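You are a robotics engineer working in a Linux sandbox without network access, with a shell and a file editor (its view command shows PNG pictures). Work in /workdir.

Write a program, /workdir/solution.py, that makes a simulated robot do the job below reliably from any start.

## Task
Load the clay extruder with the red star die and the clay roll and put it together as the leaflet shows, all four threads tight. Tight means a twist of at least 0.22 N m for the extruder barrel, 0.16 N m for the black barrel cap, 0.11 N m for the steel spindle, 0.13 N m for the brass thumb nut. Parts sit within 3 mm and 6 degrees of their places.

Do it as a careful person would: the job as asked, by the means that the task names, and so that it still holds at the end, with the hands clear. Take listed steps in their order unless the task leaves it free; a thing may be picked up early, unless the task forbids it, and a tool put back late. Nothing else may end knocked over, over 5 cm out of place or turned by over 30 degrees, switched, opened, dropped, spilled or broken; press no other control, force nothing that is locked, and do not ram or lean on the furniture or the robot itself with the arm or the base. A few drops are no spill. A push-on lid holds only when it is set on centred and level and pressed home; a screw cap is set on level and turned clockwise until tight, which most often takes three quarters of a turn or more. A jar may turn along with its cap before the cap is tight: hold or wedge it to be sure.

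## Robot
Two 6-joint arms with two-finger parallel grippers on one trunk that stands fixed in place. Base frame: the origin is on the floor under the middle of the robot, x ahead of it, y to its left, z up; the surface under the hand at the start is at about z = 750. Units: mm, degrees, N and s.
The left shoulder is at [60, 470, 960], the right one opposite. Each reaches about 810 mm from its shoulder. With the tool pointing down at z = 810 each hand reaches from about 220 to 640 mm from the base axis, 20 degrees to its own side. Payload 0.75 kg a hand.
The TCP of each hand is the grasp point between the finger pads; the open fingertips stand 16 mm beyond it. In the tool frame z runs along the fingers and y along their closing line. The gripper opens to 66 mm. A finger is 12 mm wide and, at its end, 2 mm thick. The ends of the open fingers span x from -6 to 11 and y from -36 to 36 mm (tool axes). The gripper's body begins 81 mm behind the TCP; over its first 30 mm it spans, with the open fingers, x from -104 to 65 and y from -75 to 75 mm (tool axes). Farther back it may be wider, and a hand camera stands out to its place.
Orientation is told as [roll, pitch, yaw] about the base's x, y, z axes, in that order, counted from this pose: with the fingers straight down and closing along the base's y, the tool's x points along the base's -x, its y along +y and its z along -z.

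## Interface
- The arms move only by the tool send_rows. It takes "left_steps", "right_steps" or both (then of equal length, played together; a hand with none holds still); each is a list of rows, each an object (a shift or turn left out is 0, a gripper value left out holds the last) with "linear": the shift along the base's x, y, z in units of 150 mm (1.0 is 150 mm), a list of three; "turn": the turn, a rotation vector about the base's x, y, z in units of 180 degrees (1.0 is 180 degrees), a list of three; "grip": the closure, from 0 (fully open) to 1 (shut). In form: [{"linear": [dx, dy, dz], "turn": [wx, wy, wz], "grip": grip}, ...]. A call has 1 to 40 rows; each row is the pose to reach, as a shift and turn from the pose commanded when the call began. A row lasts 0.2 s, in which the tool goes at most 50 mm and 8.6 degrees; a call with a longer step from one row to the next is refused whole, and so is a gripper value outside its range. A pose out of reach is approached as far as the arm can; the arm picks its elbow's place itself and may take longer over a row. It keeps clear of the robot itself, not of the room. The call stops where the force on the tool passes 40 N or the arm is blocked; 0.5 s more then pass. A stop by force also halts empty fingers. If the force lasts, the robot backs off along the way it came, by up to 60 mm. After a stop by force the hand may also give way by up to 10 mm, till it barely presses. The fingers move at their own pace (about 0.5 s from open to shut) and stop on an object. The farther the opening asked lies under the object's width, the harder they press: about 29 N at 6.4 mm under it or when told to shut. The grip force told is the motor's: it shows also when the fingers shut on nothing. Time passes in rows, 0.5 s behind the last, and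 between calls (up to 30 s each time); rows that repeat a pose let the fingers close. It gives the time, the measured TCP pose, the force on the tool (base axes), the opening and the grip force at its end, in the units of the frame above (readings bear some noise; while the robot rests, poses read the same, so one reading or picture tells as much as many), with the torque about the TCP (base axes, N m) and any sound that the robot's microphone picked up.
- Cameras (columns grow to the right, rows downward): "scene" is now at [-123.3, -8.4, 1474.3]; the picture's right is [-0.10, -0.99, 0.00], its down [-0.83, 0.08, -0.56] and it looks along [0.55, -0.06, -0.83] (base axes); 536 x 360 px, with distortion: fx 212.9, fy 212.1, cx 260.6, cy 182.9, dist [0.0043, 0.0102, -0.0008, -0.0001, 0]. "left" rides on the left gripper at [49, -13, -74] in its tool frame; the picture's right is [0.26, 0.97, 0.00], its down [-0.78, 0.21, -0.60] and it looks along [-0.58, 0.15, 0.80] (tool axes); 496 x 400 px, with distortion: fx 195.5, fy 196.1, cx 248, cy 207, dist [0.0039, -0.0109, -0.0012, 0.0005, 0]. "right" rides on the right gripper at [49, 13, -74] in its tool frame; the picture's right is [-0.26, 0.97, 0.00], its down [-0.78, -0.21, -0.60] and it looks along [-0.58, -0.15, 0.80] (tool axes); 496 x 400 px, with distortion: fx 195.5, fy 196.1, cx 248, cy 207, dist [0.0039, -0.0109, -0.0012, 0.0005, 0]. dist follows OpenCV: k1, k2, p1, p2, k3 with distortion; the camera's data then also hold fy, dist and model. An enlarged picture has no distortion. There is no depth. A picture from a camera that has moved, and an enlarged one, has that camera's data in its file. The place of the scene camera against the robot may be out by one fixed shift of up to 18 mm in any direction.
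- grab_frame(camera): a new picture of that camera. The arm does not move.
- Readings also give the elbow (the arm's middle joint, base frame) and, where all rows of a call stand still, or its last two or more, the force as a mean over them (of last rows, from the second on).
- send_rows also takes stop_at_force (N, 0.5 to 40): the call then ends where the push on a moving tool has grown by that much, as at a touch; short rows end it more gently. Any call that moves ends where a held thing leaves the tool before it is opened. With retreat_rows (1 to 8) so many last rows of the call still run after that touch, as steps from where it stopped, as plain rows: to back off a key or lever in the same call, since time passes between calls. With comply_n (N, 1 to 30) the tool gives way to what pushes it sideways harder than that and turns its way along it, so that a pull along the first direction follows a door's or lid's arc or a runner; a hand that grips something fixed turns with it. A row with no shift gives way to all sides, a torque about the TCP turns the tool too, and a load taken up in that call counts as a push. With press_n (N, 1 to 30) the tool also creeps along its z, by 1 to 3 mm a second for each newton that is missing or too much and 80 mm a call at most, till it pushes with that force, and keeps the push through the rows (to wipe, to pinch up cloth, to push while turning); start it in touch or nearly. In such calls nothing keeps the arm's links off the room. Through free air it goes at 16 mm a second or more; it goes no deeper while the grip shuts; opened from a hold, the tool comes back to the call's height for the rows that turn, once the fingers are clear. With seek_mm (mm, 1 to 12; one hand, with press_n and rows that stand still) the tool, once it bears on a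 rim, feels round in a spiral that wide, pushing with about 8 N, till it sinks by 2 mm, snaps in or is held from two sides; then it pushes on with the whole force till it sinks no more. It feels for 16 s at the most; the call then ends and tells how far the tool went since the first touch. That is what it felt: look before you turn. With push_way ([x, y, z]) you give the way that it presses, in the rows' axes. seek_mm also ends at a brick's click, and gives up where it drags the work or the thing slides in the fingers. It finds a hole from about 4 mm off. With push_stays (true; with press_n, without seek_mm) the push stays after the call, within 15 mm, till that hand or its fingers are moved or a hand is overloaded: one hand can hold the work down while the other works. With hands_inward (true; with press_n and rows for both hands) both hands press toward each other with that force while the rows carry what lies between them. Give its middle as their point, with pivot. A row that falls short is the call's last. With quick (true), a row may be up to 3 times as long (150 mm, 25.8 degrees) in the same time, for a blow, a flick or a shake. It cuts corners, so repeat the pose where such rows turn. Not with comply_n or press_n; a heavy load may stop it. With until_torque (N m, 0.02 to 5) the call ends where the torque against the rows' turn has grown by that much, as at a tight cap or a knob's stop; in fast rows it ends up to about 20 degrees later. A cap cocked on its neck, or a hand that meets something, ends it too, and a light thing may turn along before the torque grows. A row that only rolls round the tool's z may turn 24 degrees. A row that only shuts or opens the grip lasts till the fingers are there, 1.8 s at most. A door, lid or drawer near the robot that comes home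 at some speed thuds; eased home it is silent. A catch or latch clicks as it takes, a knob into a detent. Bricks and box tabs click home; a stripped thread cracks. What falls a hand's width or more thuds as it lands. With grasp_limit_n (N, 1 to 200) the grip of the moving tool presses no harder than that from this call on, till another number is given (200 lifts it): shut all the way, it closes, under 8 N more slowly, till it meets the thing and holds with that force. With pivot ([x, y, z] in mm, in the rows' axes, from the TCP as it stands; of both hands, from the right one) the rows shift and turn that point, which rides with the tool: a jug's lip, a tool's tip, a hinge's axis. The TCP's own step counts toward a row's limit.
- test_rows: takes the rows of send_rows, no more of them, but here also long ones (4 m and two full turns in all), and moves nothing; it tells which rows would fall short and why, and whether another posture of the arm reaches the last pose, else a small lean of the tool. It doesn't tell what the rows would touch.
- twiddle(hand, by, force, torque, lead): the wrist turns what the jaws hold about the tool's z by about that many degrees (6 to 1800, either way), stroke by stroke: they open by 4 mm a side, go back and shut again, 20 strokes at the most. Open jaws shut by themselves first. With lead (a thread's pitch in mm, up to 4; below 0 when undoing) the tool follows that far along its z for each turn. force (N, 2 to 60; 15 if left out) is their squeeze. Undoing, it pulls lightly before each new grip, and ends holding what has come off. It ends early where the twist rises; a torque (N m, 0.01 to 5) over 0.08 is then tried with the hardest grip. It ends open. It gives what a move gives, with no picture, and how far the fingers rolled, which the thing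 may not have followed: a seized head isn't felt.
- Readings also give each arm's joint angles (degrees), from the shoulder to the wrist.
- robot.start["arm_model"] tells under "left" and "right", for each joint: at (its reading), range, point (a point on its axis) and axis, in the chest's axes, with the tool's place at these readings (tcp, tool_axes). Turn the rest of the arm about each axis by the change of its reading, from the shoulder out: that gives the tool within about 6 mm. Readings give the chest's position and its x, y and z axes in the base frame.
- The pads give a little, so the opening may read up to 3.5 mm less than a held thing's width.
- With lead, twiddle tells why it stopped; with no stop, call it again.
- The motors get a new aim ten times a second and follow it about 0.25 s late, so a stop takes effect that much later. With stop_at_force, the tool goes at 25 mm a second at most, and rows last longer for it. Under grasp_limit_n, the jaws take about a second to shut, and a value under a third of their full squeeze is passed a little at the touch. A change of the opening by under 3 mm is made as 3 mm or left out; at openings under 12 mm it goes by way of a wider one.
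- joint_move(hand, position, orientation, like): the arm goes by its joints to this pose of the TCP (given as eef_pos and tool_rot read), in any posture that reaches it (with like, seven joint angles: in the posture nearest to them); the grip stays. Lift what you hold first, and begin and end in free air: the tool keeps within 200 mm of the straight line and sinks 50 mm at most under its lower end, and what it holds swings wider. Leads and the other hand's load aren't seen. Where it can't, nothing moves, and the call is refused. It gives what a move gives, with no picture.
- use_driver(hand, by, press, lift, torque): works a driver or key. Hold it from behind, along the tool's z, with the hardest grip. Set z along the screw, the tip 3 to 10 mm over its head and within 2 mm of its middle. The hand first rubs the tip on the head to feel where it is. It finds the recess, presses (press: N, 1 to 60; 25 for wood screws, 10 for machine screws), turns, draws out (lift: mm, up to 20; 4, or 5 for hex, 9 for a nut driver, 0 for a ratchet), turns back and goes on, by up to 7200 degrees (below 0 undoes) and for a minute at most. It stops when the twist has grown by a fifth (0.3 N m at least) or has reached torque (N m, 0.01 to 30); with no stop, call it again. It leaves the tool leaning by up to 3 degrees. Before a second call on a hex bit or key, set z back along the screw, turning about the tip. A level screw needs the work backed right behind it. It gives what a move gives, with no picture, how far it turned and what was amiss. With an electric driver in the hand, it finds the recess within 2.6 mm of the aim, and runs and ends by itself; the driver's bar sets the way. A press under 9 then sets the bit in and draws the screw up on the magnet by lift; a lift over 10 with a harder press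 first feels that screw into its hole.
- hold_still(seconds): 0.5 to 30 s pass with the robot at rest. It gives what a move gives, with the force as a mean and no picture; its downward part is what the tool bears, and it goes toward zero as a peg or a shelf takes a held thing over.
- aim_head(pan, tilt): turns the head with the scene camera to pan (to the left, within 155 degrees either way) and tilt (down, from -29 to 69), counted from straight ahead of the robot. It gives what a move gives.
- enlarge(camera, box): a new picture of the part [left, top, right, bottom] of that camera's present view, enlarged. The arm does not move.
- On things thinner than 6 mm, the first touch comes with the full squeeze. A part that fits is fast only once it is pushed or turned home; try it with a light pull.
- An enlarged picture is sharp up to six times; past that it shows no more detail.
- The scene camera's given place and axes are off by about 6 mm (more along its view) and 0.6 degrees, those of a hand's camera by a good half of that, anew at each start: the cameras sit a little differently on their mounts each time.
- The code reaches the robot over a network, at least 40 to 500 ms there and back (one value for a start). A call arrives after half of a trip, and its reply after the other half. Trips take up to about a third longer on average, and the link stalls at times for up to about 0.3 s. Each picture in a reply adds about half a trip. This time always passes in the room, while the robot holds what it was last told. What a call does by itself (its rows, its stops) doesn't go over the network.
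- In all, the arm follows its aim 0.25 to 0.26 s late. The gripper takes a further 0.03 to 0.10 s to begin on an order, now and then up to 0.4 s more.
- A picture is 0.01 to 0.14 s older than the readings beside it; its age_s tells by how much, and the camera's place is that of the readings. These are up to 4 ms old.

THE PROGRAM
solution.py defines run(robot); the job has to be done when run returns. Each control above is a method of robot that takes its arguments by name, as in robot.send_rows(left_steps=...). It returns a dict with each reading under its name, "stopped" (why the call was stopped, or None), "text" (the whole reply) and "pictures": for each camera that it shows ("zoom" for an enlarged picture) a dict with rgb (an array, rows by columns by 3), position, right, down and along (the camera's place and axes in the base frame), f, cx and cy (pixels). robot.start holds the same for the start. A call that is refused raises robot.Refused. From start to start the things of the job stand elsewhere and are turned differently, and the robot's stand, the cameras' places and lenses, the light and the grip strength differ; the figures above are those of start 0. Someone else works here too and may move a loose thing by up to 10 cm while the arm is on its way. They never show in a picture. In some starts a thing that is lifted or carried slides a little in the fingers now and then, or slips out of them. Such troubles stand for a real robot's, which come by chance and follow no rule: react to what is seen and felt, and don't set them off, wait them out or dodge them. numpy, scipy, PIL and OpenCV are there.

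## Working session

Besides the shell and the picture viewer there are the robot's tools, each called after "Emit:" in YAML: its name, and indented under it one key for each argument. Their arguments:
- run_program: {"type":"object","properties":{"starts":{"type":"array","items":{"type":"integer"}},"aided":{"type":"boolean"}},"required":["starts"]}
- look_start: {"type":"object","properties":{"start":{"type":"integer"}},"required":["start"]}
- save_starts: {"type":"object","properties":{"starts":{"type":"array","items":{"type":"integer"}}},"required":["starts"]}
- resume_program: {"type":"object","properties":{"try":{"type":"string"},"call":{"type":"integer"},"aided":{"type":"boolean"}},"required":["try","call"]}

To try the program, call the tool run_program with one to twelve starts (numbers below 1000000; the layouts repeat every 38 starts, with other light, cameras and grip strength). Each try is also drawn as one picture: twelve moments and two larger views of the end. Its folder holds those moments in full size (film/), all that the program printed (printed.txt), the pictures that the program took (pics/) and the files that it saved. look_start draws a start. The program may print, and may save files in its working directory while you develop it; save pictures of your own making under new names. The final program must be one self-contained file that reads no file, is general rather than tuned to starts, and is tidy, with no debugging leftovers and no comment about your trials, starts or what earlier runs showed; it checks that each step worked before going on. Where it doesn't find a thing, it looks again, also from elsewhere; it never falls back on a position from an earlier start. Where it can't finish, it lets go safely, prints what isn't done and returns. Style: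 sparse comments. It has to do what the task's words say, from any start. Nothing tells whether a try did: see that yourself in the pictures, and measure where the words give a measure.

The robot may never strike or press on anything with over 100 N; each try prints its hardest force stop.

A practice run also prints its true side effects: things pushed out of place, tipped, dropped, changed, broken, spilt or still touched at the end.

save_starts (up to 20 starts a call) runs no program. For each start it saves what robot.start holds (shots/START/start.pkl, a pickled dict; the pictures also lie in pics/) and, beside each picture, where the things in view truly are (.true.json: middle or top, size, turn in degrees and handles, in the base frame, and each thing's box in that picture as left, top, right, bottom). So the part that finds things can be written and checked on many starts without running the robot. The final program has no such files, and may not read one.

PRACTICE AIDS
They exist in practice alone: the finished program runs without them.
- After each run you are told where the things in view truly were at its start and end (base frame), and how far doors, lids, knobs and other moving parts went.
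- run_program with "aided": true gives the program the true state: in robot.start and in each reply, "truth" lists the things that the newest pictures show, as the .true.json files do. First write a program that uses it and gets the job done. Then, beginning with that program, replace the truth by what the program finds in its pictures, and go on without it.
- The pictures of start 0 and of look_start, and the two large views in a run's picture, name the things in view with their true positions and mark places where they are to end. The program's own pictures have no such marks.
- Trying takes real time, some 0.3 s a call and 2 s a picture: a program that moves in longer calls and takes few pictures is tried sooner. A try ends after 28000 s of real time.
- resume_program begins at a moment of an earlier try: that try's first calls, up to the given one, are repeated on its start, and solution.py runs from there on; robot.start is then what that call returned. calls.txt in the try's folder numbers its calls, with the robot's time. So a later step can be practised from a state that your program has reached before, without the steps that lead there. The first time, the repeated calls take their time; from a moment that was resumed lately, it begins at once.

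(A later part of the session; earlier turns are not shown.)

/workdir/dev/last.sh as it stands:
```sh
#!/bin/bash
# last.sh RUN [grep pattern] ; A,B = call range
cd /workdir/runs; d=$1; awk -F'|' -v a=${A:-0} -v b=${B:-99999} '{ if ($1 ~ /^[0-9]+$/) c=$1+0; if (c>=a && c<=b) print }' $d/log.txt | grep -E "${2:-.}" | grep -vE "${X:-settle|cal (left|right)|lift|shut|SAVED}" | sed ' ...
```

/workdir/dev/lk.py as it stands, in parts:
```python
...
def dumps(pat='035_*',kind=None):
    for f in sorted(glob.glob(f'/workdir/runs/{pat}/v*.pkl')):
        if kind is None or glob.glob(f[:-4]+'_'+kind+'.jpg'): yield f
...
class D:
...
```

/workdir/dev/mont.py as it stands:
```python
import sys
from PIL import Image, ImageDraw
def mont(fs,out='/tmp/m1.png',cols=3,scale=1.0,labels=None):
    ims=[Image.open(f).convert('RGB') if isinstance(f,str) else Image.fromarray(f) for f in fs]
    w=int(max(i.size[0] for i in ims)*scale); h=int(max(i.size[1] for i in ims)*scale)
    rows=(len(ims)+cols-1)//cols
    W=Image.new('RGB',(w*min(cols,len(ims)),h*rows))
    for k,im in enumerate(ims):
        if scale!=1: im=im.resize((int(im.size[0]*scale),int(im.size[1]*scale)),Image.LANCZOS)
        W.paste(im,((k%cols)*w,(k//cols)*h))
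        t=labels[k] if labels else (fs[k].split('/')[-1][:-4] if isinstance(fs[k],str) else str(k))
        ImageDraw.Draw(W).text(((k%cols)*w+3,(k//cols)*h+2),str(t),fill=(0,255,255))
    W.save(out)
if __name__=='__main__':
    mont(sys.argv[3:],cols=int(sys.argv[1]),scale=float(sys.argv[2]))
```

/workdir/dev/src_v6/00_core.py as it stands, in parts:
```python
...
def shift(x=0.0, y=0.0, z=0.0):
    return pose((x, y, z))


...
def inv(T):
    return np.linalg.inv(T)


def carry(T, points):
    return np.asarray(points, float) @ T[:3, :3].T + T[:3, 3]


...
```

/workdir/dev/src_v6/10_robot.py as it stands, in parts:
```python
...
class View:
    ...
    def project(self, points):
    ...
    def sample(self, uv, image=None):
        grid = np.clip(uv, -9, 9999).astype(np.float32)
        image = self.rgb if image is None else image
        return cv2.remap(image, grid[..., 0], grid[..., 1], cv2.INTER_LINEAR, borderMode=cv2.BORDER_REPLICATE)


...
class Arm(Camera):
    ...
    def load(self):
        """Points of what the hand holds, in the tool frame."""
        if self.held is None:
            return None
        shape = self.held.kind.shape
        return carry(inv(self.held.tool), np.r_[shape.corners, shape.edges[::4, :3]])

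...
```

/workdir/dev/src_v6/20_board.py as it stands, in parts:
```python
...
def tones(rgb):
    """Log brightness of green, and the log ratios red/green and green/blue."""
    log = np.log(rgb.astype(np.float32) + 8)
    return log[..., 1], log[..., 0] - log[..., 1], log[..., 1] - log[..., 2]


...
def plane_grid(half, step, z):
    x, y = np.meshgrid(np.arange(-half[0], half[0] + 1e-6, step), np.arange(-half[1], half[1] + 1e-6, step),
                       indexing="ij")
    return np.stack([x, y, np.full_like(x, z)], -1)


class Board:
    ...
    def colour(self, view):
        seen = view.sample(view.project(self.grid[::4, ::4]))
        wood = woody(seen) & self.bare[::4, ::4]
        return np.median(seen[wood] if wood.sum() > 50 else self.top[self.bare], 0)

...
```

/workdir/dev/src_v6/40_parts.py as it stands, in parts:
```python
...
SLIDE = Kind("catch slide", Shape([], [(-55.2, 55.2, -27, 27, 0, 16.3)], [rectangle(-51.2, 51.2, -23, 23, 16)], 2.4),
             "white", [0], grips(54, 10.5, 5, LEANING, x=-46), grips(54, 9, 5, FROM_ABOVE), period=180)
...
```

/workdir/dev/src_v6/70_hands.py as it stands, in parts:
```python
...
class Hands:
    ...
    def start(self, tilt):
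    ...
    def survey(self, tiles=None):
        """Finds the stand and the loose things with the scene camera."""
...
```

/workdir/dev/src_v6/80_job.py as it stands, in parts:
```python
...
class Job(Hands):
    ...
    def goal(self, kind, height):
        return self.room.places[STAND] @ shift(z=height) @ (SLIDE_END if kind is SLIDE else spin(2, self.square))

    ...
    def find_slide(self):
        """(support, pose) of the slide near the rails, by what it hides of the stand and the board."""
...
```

```bash
cd /workdir/runs; python3 ../dev/mont.py 2 1 036_start9/v096*.jpg 036_start16/v051*.jpg  036_start9/v106*.jpg 036_start7/v09[0-9]_stand.jpg; ls 036_start7 | grep stand; cd ../dev;  A=720 N=50 W=190 X="settle|cal |lift|shut|SAVED|^survey" ./last.sh 036_start7 "inspect|TROUBLE|slide [0-9]|rest|plan|stop"
```

```text
v005_stand.jpg
v083_stand.jpg
v089_stand.jpg
v098_stand.jpg
v101_stand.jpg
v114_stand.jpg
v121_stand.jpg
725|1077 plan catch slide 40.4 32.1 left 0 [-0. 0. 20.] [311.0 -1.9 780.]
729|1089 look v85 catch slide 0.8 [-0. 0.2 2.4] [1.5 2.2 -0.4]
739|1100 look v86 catch slide 1.0 [0.2 0.3 -0.1] [0. 0.1 -0.2]
743|1104 look v87 catch slide 1.0 [-0.1 0.1 0.] [0.5 -0.5 -0.4]
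757|1114 plan catch slide 34.6 32.1 right -52 [-53.4 0. 21.7] None
761|1122 stop 0.9 0.22
766|1130 look v90 catch slide 0.9 [-0.2 2.6 -0.2] [1.3 0.5 -1.1]
775|1140 look v91 catch slide 0.7 [0.3 0.2 -0.8] [0. 1.1 0.7]
777|1142 look v92 catch slide 0.8 wide [0.1 4.6 0.6]
786|1151 look v93 catch slide 0.7 [-0.1 -0.2 -0.2] [-3.6 0.7 -0.2]
788|1152 look v94 catch slide 0.7 wide [0.1 0. -0.]
804|1172 slide 4 -1.6 [1.0 -23.7 12.7] [-2.8 -6.4 5.] T(22,-4) z12-29 yaw-103 tilt0
806|1174 slide 8 2.6 [0.5 -19.4 12.7] [-2.8 -6.1 3.8] T(18,-3) z12-29 yaw-103 tilt1
808|1177 slide 12 5.6 [0.8 -16.5 13.2] [-2.9 -10.9 3.7] T(15,-3) z13-29 yaw-103 tilt1
810|1179 slide 16 5.6 [0.7 -16.4 13.2] [1.4 -4.1 2.2] T(15,-3) z12-29 yaw-103 tilt1
813|1181 look v95 catch slide 0.6 [-0.1 0.1 0.4] [1.2 -0.2 -0.]
815|1183 look v96 catch slide 0.7 wide [1. -0.3 0.4]
816|1183 rest [5.8 -0.0 1.9] 0.8 T(18,-4) z14-31 yaw-103 tilt1
831|1192 inspect catch slide 0.9807468 [-4.5 0. 0.] 0.0 T(20,-5) z12-28 yaw-103 tilt0
831|1192 TROUBLE the catch slide is not seated inspect Trouble
847|1192 plan catch slide 36.9 32.6 left -52 [-53.4 0. 21.7] None
850|1206 stop 0.8 0.01
854|1209 look v102 catch slide 0.9 [-0.1 -0. 0.5] [-3.3 1.2 0.5]
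865|1222 look v103 catch slide 0.6 [0.2 1.7 -0.5] [-0.1 -1.8 0.3]
867|1224 look v104 catch slide 0.7 wide [0.7 0.1 12.6]
871|1227 look v105 catch slide 0.7 [0.3 0.7 0.] [0.4 0.7 -0.6]
873|1229 look v106 catch slide 0.8 wide [-1.2 1.5 -0.6]
888|1258 slide 4 2.1 [-7.1 -20.2 18.4] [4. -13.7 -5.9] T(26,-15) z16-37 yaw-104 tilt2
890|1261 slide 8 3.0 [1.6 -19.3 15.7] [6.6 -12.8 -8.3] T(27,-7) z14-34 yaw-103 tilt2
892|1263 slide 12 5.8 [2.3 -16.4 16.2] [6.7 -15.5 -8.7] T(24,-5) z14-35 yaw-103 tilt2
894|1266 slide 16 8.8 [2.0 -13.4 16.0] [6.9 -14.5 -7.2] T(21,-5) z14-34 yaw-103 tilt2
896|1268 slide 20 12.8 [1.5 -9.4 15.3] [7.1 -14. -7.8] T(17,-4) z13-34 yaw-103 tilt2
898|1271 slide 24 15.0 [1.5 -7.3 16.5] [8.3 -13.4 -8.7] T(15,-4) z14-35 yaw-103 tilt2
900|1273 slide 28 15.6 [2.3 -6.7 16.8] [14.1 -21.7 -12.9] T(15,-4) z15-36 yaw-103 tilt2
903|1275 look v107 catch slide 0.8 [-1. -2.2 1.2] [1. 0.6 -0.1]
904|1275 rest [-5.2 3.7 6.0] 3.5 T(18,-3) z16-38 yaw-103 tilt3
912|1285 look v108 catch slide 0.8 [1. 0.3 0.1] [0.2 0.4 3.6]
943|1361 slide 4 -0.3 [-0.1 -23.4 15.5] [3.9 -11.9 -6.2] T(27,-9) z12-41 yaw-105 tilt6
945|1364 slide 8 1.6 [0.3 -21.3 15.4] [6.8 -10.6 -7.5] T(26,-8) z12-41 yaw-105 tilt6
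947|1366 slide 12 6.3 [0.1 -16.7 15.6] [4.2 -8.3 -7.6] T(21,-7) z12-41 yaw-105 tilt7
949|1368 slide 16 10.0 [-0.4 -12.9 15.3] [7.3 -14.3 -7.8] T(17,-6) z12-41 yaw-105 tilt6
951|1371 slide 20 12.4 [-0.0 -10.6 15.3] [8. -13.4 -7.9] T(15,-6) z12-41 yaw-105 tilt6
953|1374 slide 24 12.7 [-0.0 -10.5 17.1] [14.9 -23.1 -11.4] T(16,-5) z12-43 yaw-105 tilt7
956|1376 look v109 catch slide 0.8 [-3. -6.6 0.5] [1.1 0.7 3.2]
957|1376 rest [0.9 0.3 9.4] 8.9 T(19,-7) z13-45 yaw-106 tilt7
961|1382 TROUBLE the catch slide cannot be put in place as it is held put_in/bring/placing Trouble
969|1395 look v110 catch slide 0.6 [1.4 -2.7 0.2] [0.8 -1. -0.2]
971|1397 look v111 catch slide 0.6 wide [-1.3 -0.7 0.4]
1000|1416 plan catch slide 35.9 33.1 left -52 [-53.4 0. 21.7] None
1003|1425 stop 0.8 0.4
```

View /tmp/m1.png

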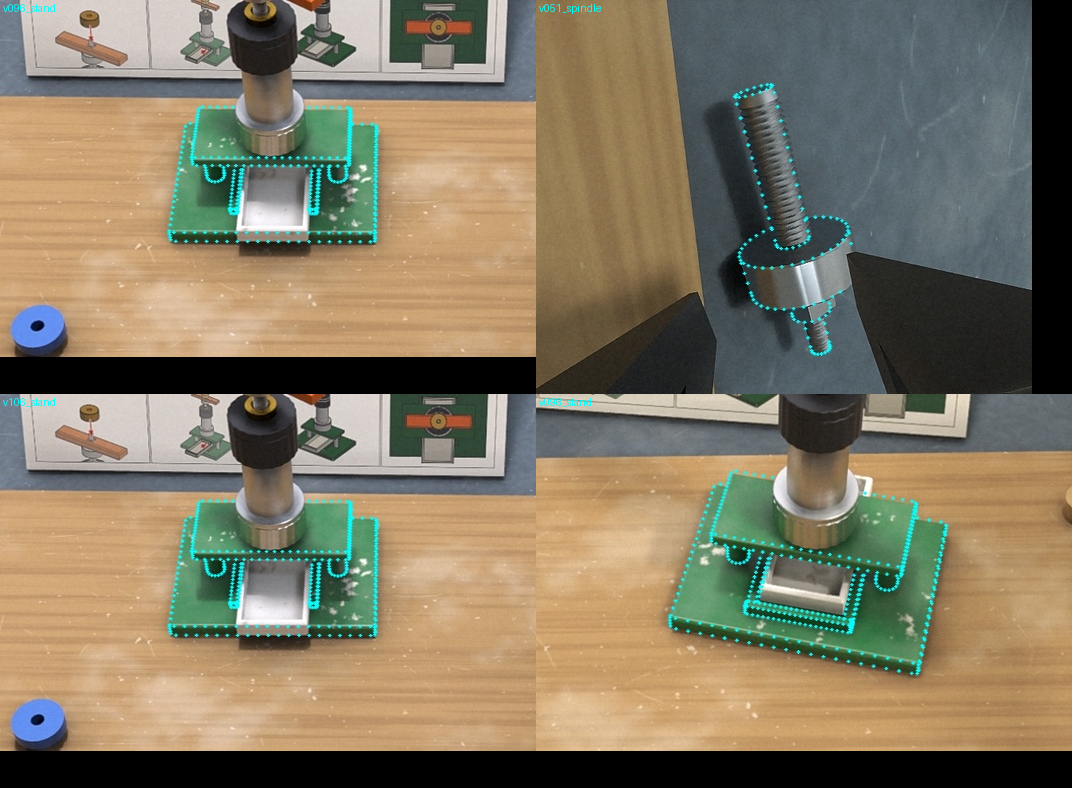

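```bash
cd /workdir/dev; A=486 B=505 N=40 W=260 X="xxx" ./last.sh 036_start16; sed -n 478,496p ../runs/036_start16/calls.txt | cut -c1-200; echo; A=295 B=500 N=60 W=200 ./last.sh 036_start18
```

```text
486|875 plan spindle 20.7 4.3 right -90 [-12. 0. 29.5] [460.3 -132.2 786.9]
490|902 look v51 spindle 0.8 [0. -0. -0.1] [2.6 -1.5 -1.6]
492|906 settle [5.2 0.3 -1.0] [-0.1 1.6 -2.2 0.4 0.4 -0.5] [0.0 1.3 -1.9 -0.2 0.5 0.2] [0. 0. 0. 0. 0. 0.]
493|907 settle [1.4 -0.6 -0.2] [0. 0. 0. -1.0 -0.3 0.9] [-0.0 0.0 -0.0 -0.0 -0.1 -0.2] [-0.0 0.0 -0.1 0.2 -0.0 -0.2]
495|910 settle [1.2 0.1 -2.4] [-0. 0.8 -0.9 -0.0 0.3 -0.0] [-0.0 0.5 -0.9 0.0 0.1 -0.2] [-0.0 0.0 -0.1 -0.0 -0.1 0.1]
496|911 settle [-1.0 -0.2 -1.9] [0. 0. 0.6 -0.1 -0.7 0.1] [0.0 -0.1 0.5 -0.5 -1.0 0.4] [-0.0 0.1 -0.1 -0.1 -0.0 0.1]
497|913 settle [-1.2 -0.2 -1.7] [-0.0 0. 0.4 0.2 -0.1 -0.1] [0.0 -0.0 0.1 -0.2 -0.1 0.3] [-0.0 0.1 -0.0 0.0 0.0 0.0]
498|914 settle [-1.2 -0.1 -1.7] [-0.0 0. 0.3 0.3 -0.1 -0.3] [-0. -0.1 0.3 -0.1 -0.4 0.1] [-0.0 0.1 0. 0.1 0.0 -0.1]
499|915 settle [-1.0 -0.0 -1.8] [0.0 0.4 -1.0 0.5 1.7 -0.5] [-0.0 0.2 -0.9 0.4 1.7 -0.3] [-0.0 0.1 0.0 0.3 0.1 -0.2]
500|917 shut 0.0 24.0
500|917 TROUBLE the fingers missed the spindle fetch/pick Trouble
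survey sta0.7 die1.2 die1.2 bar1.0 sli1.0 nut0.9 spi0.43[103]
478 886.7 s enlarge
479 887.4 s enlarge
480 888.0 s enlarge
481 888.6 s enlarge
482 889.2 s enlarge
483 898.2 s send_rows
484 900.7 s joint_move
485 902.1 s hold_still
486 902.5 s enlarge
487 904.5 s send_rows
488 905.9 s send_rows
489 907.2 s send_rows
490 908.7 s send_rows
491 910.0 s send_rows
492 911.4 s send_rows
493 912.7 s send_rows
494 914.0 s send_rows
495 915.3 s send_rows
496 916.8 s send_rows

300|468 inspect clay roll 1.0 [-0. 0. 0.] -0.0 T(1,0) z84-140 yaw133 tilt0
301|468 absent piston 0.0
survey sta0.7 die1.2 die1.2 nut1.1 bar1.1 spi1.1 cap1.0 sli0.9 pis0.87[11]
309|468 plan piston 18.7 3.7 left -135 [-7.6 0. 4.8] [348.8 222.5 782.1]
313|510 look v31 piston 0.5 [0. 0. 0.] [12.3 5.3 0.]
313|510 look v31 piston 0.9 wide [11.8 3.2 1.]
313|510 look v31 thumb nut 0.8 [-0. -0. -0.] [11.7 6.6 -0.]
313|510 TROUBLE that is the thumb nut, not the piston fetch/pick/sight Trouble
survey sta0.7 die1.2 die1.2 bar1.1 spi1.1 cap1.0 nut0.9 sli0.9 pis0.57[11]
326|518 in place? piston 0.0
survey sta0.7 die1.2 die1.2 bar1.1 nut1.1 spi1.1 cap1.0 sli0.9 pis0.87[11]
334|518 plan piston 19.1 3.7 left 135 [5.1 0. 2.3] [420.3 94. 779.6]
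338|565 look v35 piston 0.3 [-0. 0. 0.] [8.4 -12.7 -0.2]
338|565 look v35 piston 1.0 wide [10.7 5.9 0.3]
338|565 look v35 thumb nut 0.4 [-0. 0. 0.] [5.2 -13.3 -0.1]
338|565 look v35 thumb nut 0.6 wide [11.5 4.5 0.2]
338|565 TROUBLE the piston needs another grip fetch/pick Trouble
survey sta0.7 die1.2 nut1.2 die1.2 bar1.1 spi1.1 cap1.0 sli0.9 pis0.8 sta0.7 die1.2 die1.2 nut1.1 bar1.1 spi1.1 cap1.0 sli0.9 pis0.60[11]
358|574 plan piston 19.7 3.7 left -135 [-7.6 0. 4.8] [348.8 222.5 782.1]
362|616 look v38 piston 0.5 [-0. -0. -0.] [11.6 5.6 -0.]
362|616 look v38 piston 0.9 wide [12.1 3.2 1.3]
362|616 look v38 thumb nut 0.8 [-0. -0. -0.] [12.1 6.5 0.]
362|616 TROUBLE that is the thumb nut, not the piston fetch/pick/sight Trouble
survey sta0.7 die1.2 die1.2 bar1.1 spi1.0 cap1.0 sli0.9 pis0.92[587] nut0.56[584] sta0.7 die1.2 die1.2 bar1.1 spi1.1 cap1.0 sli0.9 pis0.94[587] nut0.81[584]
382|624 plan piston 7.4 3.7 right -40 [-3.3 0. 31.9] None
386|643 look v41 piston 0.4 [0. 0. 0.] [0.8 -1.2 -0.1]
386|643 look v41 piston 0.5 wide [1.9 -1.9 0.]
386|643 look v41 thumb nut 0.9 [0. -0.1 -0.] [2. -0.5 0.]
386|643 TROUBLE that is the thumb nut, not the piston fetch/pick/sight Trouble
survey sta0.7 nut1.2 die1.2 die1.2 bar1.1 spi1.0 cap1.0 sli0.9 pis0.83[12] sta0.7 die1.2 die1.2 nut1.1 bar1.1 spi1.1 cap1.0 sli0.9 pis0.55
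424|652 seek piston 0.61
424|652 plan piston 20.1 3.7 left 135 [5.1 0. 2.3] [420.3 94. 779.6]
428|707 look v45 piston 0.3 [-0. 0. -0.] [4.6 -11.4 -0.1]
428|707 look v45 piston 1.0 wide [10.9 5.9 0.5]
428|707 look v45 thumb nut 0.4 [-0. -0. -0.] [7.4 -12.3 -0.2]
428|707 look v45 thumb nut 0.6 wide [10.2 4.5 6.7]
428|707 TROUBLE the piston needs another grip fetch/pick Trouble
survey sta0.7 die1.2 die1.2 nut1.2 bar1.1 spi1.0 cap1.0 sli0.9 pis0.62[11] sta0.7 die1.2 die1.2 nut1.1 bar1.1 spi1.1 cap1.0 sli0.9 pis0.82[11]
448|716 plan piston 20.5 3.7 left -160 [-3.8 0. 0.7] [347.2 223.4 781.2]
452|762 look v48 piston 0.5 [-0. 0. 0.] [11.8 3.9 -0.1]
452|762 look v48 piston 0.9 wide [11.9 3.9 0.2]
452|762 look v48 thumb nut 0.8 [0. -0. -0.] [9.9 2.7 0.8]
452|762 TROUBLE the piston needs another grip fetch/pick Trouble
survey sta0.7 die1.2 die1.2 nut1.1 bar1.1 spi1.1 cap1.0 sli0.9 pis0.8 sta0.7 die1.2 nut1.2 die1.2 bar1.1 spi1.1 cap1.0 sli0.9 pis0.81
472|771 plan piston 7.7 3.7 left -40 [-3.3 0. 31.9] None
476|786 look v51 piston 0.9 [-0.1 -0. -0.1] [1.5 -3.6 0.8]
476|786 look v51 thumb nut 0.4 [0. 0. 0.] [0.3 -0.6 -0.]
476|786 look v51 thumb nut 0.5 wide [0.2 -1. -0.1]
490|804 look v52 piston 1.0 [-1.2 0. -0.] [1.9 0.5 1.9]
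494|810 look v53 barrel 0.8 [0. 0. 0.] [-1.8 0. 0.4]
494|810 placing 2.1 [45.4 48.8 45.5 1.9 47.0 -3.4]
498|814 look v54 piston 0.9 [-0. -0.4 -0.] [0.1 -0.1 0.]
498|814 short 0.0
```

```bash
cd /workdir/runs; python3 - <<'E'
import cv2,glob
for r,n,box in (('036_start18','v030',None),('036_start18','v044',None)):
    f=glob.glob(f'{r}/{n}*survey.jpg'); print(f)
im=cv2.imread('036_start18/v030_survey.jpg'); print(im.shape)
cv2.imwrite('/tmp/a.jpg',cv2.resize(im[280:480,280:520],None,fx=2,fy=2,interpolation=cv2.INTER_CUBIC))
E
ls 036_start18/pics | sed -n 1,3p; ls 036_start16/pics | tail -5; ls 036_start16/film; python3 ../dev/mont.py 3 0.8 /tmp/a.jpg 036_start18/v031*.jpg 036_start18/v035*.jpg 036_start18/v045*.jpg 036_start18/v048*.jpg 036_start18/v051*.jpg
```

```text
['036_start18/v030_survey.jpg']
['036_start18/v044_survey.jpg']
(660, 1360, 3)
000_left.json
000_left.png
000_right.json
691_scene.png
692_scene.json
692_scene.png
693_scene.json
693_scene.png
00_0s.png
01_51s.png
02_98s.png
03_200s.png
04_298s.png
05_468s.png
06_585s.png
07_696s.png
08_843s.png
09_1049s.png
10_1051s.png
11_1054s.png
```

View /tmp/m1.png

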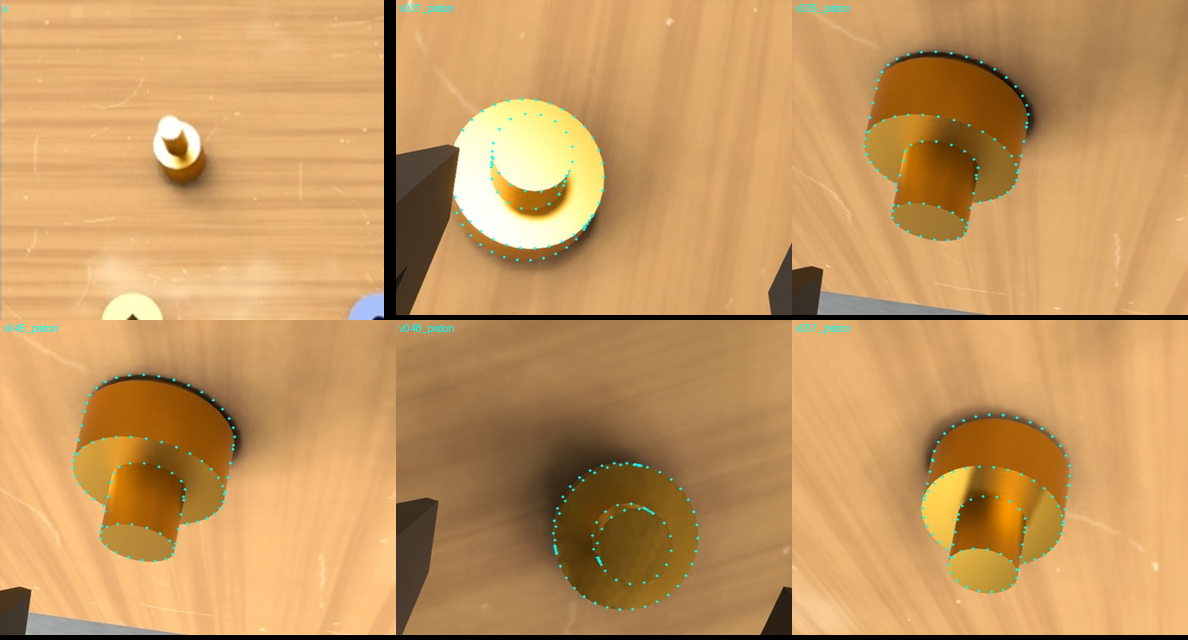

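```bash
cd /workdir/dev; cat ed.py dv.py | head -40; cat > /tmp/sl.py <<'E'
exec(open('/workdir/dev/lk.py').read())
rows=[]
for f in dumps('036_*','stand'):
    d=D(f)
    if d.by!='find_slide': continue
    run=f.split('/')[-2]
    h=load(f'/workdir/runs/{run}/start.pkl')[1]
    h.room.places=d.places
    h.look=lambda *a,**k: d.look
    s,T=h.find_slide()
    off=inv(h.goal(SLIDE,12))@T
    view=d.view; stand=d.T
    pts=carry(stand,plane_grid((20,3),1.0,0.0)).reshape(-1,3)
    def tn(y,z):
        p=carry(stand@shift(0,y,z),plane_grid((15,2),1.0,0.0)); return np.round([np.median(a-b) for a,b in zip(tones(view.sample(view.project(p))),tones(h.board.colour(view)))],2)
    print(d.name,round(float(s),2),off[:2,3].round(1),'shadow',tn(-67,0),'front',tn(-70,18),'in',tn(-40,14),tn(-10,14))
E
python3 /tmp/sl.py
```

```text
def edit(p,*pairs):
    p='/workdir/dev/src/'+p; s=open(p).read()
    for a,b in pairs:
        if isinstance(a,tuple):
            i=s.index(a[0]); j=s.index(a[1],i) if a[1] else len(s); s=s[:i]+b+s[j:]
        else:
            assert s.count(a)==1,(p,a,s.count(a)); s=s.replace(a,b)
    open(p,'w').write(s)
import os
os.makedirs('/tmp/dv',exist_ok=True); _cwd=os.getcwd(); os.chdir('/tmp/dv')
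exec(''.join(open(f).read() for f in sorted(__import__('glob').glob('/workdir/dev/src/*.py')))); exec(open('/workdir/dev/hooks.py').read()); os.chdir(_cwd)
import sys; sys.path.insert(0,"/workdir/dev")
from mont import mont
s1v085 0.0 [14.7 15.8] shadow [-0.56  0.02 -0.02] front [-0.86 -0.57  0.17] in [-0.6  -0.86  0.09] [-0.62 -0.59 -0.08]
s1v094 0.99 [-2.  0.] shadow [-1.23 -0.01 -0.07] front [-0.11 -0.11 -0.21] in [ 0.11 -0.19 -0.32] [-0.13 -0.2  -0.31]
s11v092 0.01 [ 17.6 -13.5] shadow [-0.03 -0.03 -0.08] front [-0.35 -0.05 -0.08] in [-0.18 -0.88  0.09] [-0.99 -0.85  0.11]
s11v100 0.99 [-1. -0.] shadow [-1.09 -0.02 -0.09] front [ 0.06 -0.11 -0.25] in [ 0.44 -0.21 -0.36] [-0.44 -0.18 -0.3 ]
s12v092 0.0 [16.8 14.4] shadow [-0.21 -0.   -0.  ] front [-0.92 -0.45  0.2 ] in [-0.49 -0.77  0.06] [-0.81 -0.64 -0.03]
s12v100 1.0 [0. 0.] shadow [-1.55 -0.02 -0.04] front [-0.27 -0.07 -0.15] in [ 0.24 -0.18 -0.32] [-0.27 -0.2  -0.3 ]
s14v091 0.0 [ 14.7 -15.8] shadow [-0.22  0.01 -0.02] front [-0.82 -0.52  0.19] in [-0.49 -0.9   0.11] [-0.63 -0.59 -0.07]
s14v100 1.0 [-0.5 -0. ] shadow [-1.09 -0.05 -0.09] front [-0.1  -0.11 -0.2 ] in [ 0.25 -0.2  -0.31] [-0.11 -0.22 -0.31]
s18v106 0.14 [17.6 13.5] shadow [-0.37  0.02 -0.02] front [-0.99 -0.48  0.2 ] in [-0.65 -0.83  0.07] [-0.38 -0.4  -0.19]
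s18v117 1.0 [0. 0.] shadow [-1.6   0.   -0.02] front [-0.28 -0.06 -0.13] in [ 0.12 -0.19 -0.31] [-0.32 -0.19 -0.29]
s2v087 0.0 [15.1 15.6] shadow [-0.32  0.02 -0.01] front [-0.99 -0.47  0.22] in [-0.68 -0.86  0.11] [-0.77 -0.58 -0.07]
s2v097 1.0 [-0.  0.] shadow [-1.53  0.01 -0.02] front [-0.3  -0.05 -0.15] in [ 0.07 -0.19 -0.3 ] [-0.38 -0.2  -0.29]
s3v086 0.01 [ 16.6 -14.5] shadow [-0.35  0.02 -0.03] front [-0.96 -0.53  0.16] in [-0.68 -0.83  0.06] [-0.64 -0.52 -0.15]
s3v094 1.0 [-0.5 -0. ] shadow [-1.34 -0.03 -0.09] front [-0.27 -0.07 -0.19] in [ 0.05 -0.19 -0.33] [-0.29 -0.2  -0.33]
s4v083 0.0 [ 14.7 -15.8] shadow [-0.27  0.02  0.01] front [-1.04 -0.4   0.27] in [-0.53 -0.86  0.11] [-0.7  -0.63 -0.  ]
s4v092 0.99 [-1.  0.] shadow [-1.7   0.02  0.01] front [-0.26 -0.06 -0.12] in [ 0.21 -0.19 -0.3 ] [-0.27 -0.19 -0.28]
s7v083 0.03 [-46.9 -11.3] shadow [-0.16 -0.18 -0.25] front [-0.34 -0.05 -0.09] in [-0.25 -0.18 -0.16] [-0.57 -0.63  0.06]
s7v098 0.98 [-4.5  0. ] shadow [-0.15 -0.18 -0.26] front [-0.35 -0.05 -0.09] in [-0.26 -0.18 -0.16] [-0.58 -0.63  0.06]
s7v121 1.0 [-2.5  0. ] shadow [-0.2  -0.13 -0.27] front [-0.35 -0.04 -0.09] in [-0.26 -0.16 -0.16] [-0.59 -0.63  0.07]
s8v090 0.01 [ 15.7 -15.2] shadow [-0.28  0.01  0.  ] front [-0.88 -0.55  0.21] in [-0.62 -0.88  0.13] [-0.5  -0.47 -0.14]
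s8v102 1.0 [0. 0.] shadow [-1.14 -0.01 -0.05] front [-0.12 -0.1  -0.19] in [ 0.13 -0.19 -0.3 ] [-0.19 -0.19 -0.3 ]
s9v087 0.01 [ 15.9 -15.1] shadow [-0.21  0.   -0.04] front [-0.9  -0.5   0.19] in [-0.5  -0.83  0.07] [-0.79 -0.63 -0.05]
s9v096 0.94 [-8.5 -1. ] shadow [-1.26 -0.05 -0.1 ] front [-0.17 -0.09 -0.19] in [ 0.27 -0.2  -0.33] [-0.26 -0.21 -0.32]
s9v106 0.95 [-9. -1.] shadow [-1.24 -0.04 -0.1 ] front [-0.17 -0.1  -0.19] in [ 0.26 -0.19 -0.32] [-0.28 -0.2  -0.32]
s9v118 0.95 [-9. -1.] shadow [-1.25 -0.03 -0.11] front [-0.19 -0.09 -0.19] in [ 0.25 -0.19 -0.33] [-0.29 -0.21 -0.32]
s9v128 0.94 [-9.5 -1. ] shadow [-1.24 -0.04 -0.1 ] front [-0.17 -0.09 -0.19] in [ 0.26 -0.2  -0.32] [-0.29 -0.21 -0.32]
s9v140 0.99 [-1. -0.] shadow [-1.2  -0.03 -0.09] front [-0.17 -0.1  -0.2 ] in [ 0.27 -0.2  -0.32] [-0.29 -0.21 -0.32]
```

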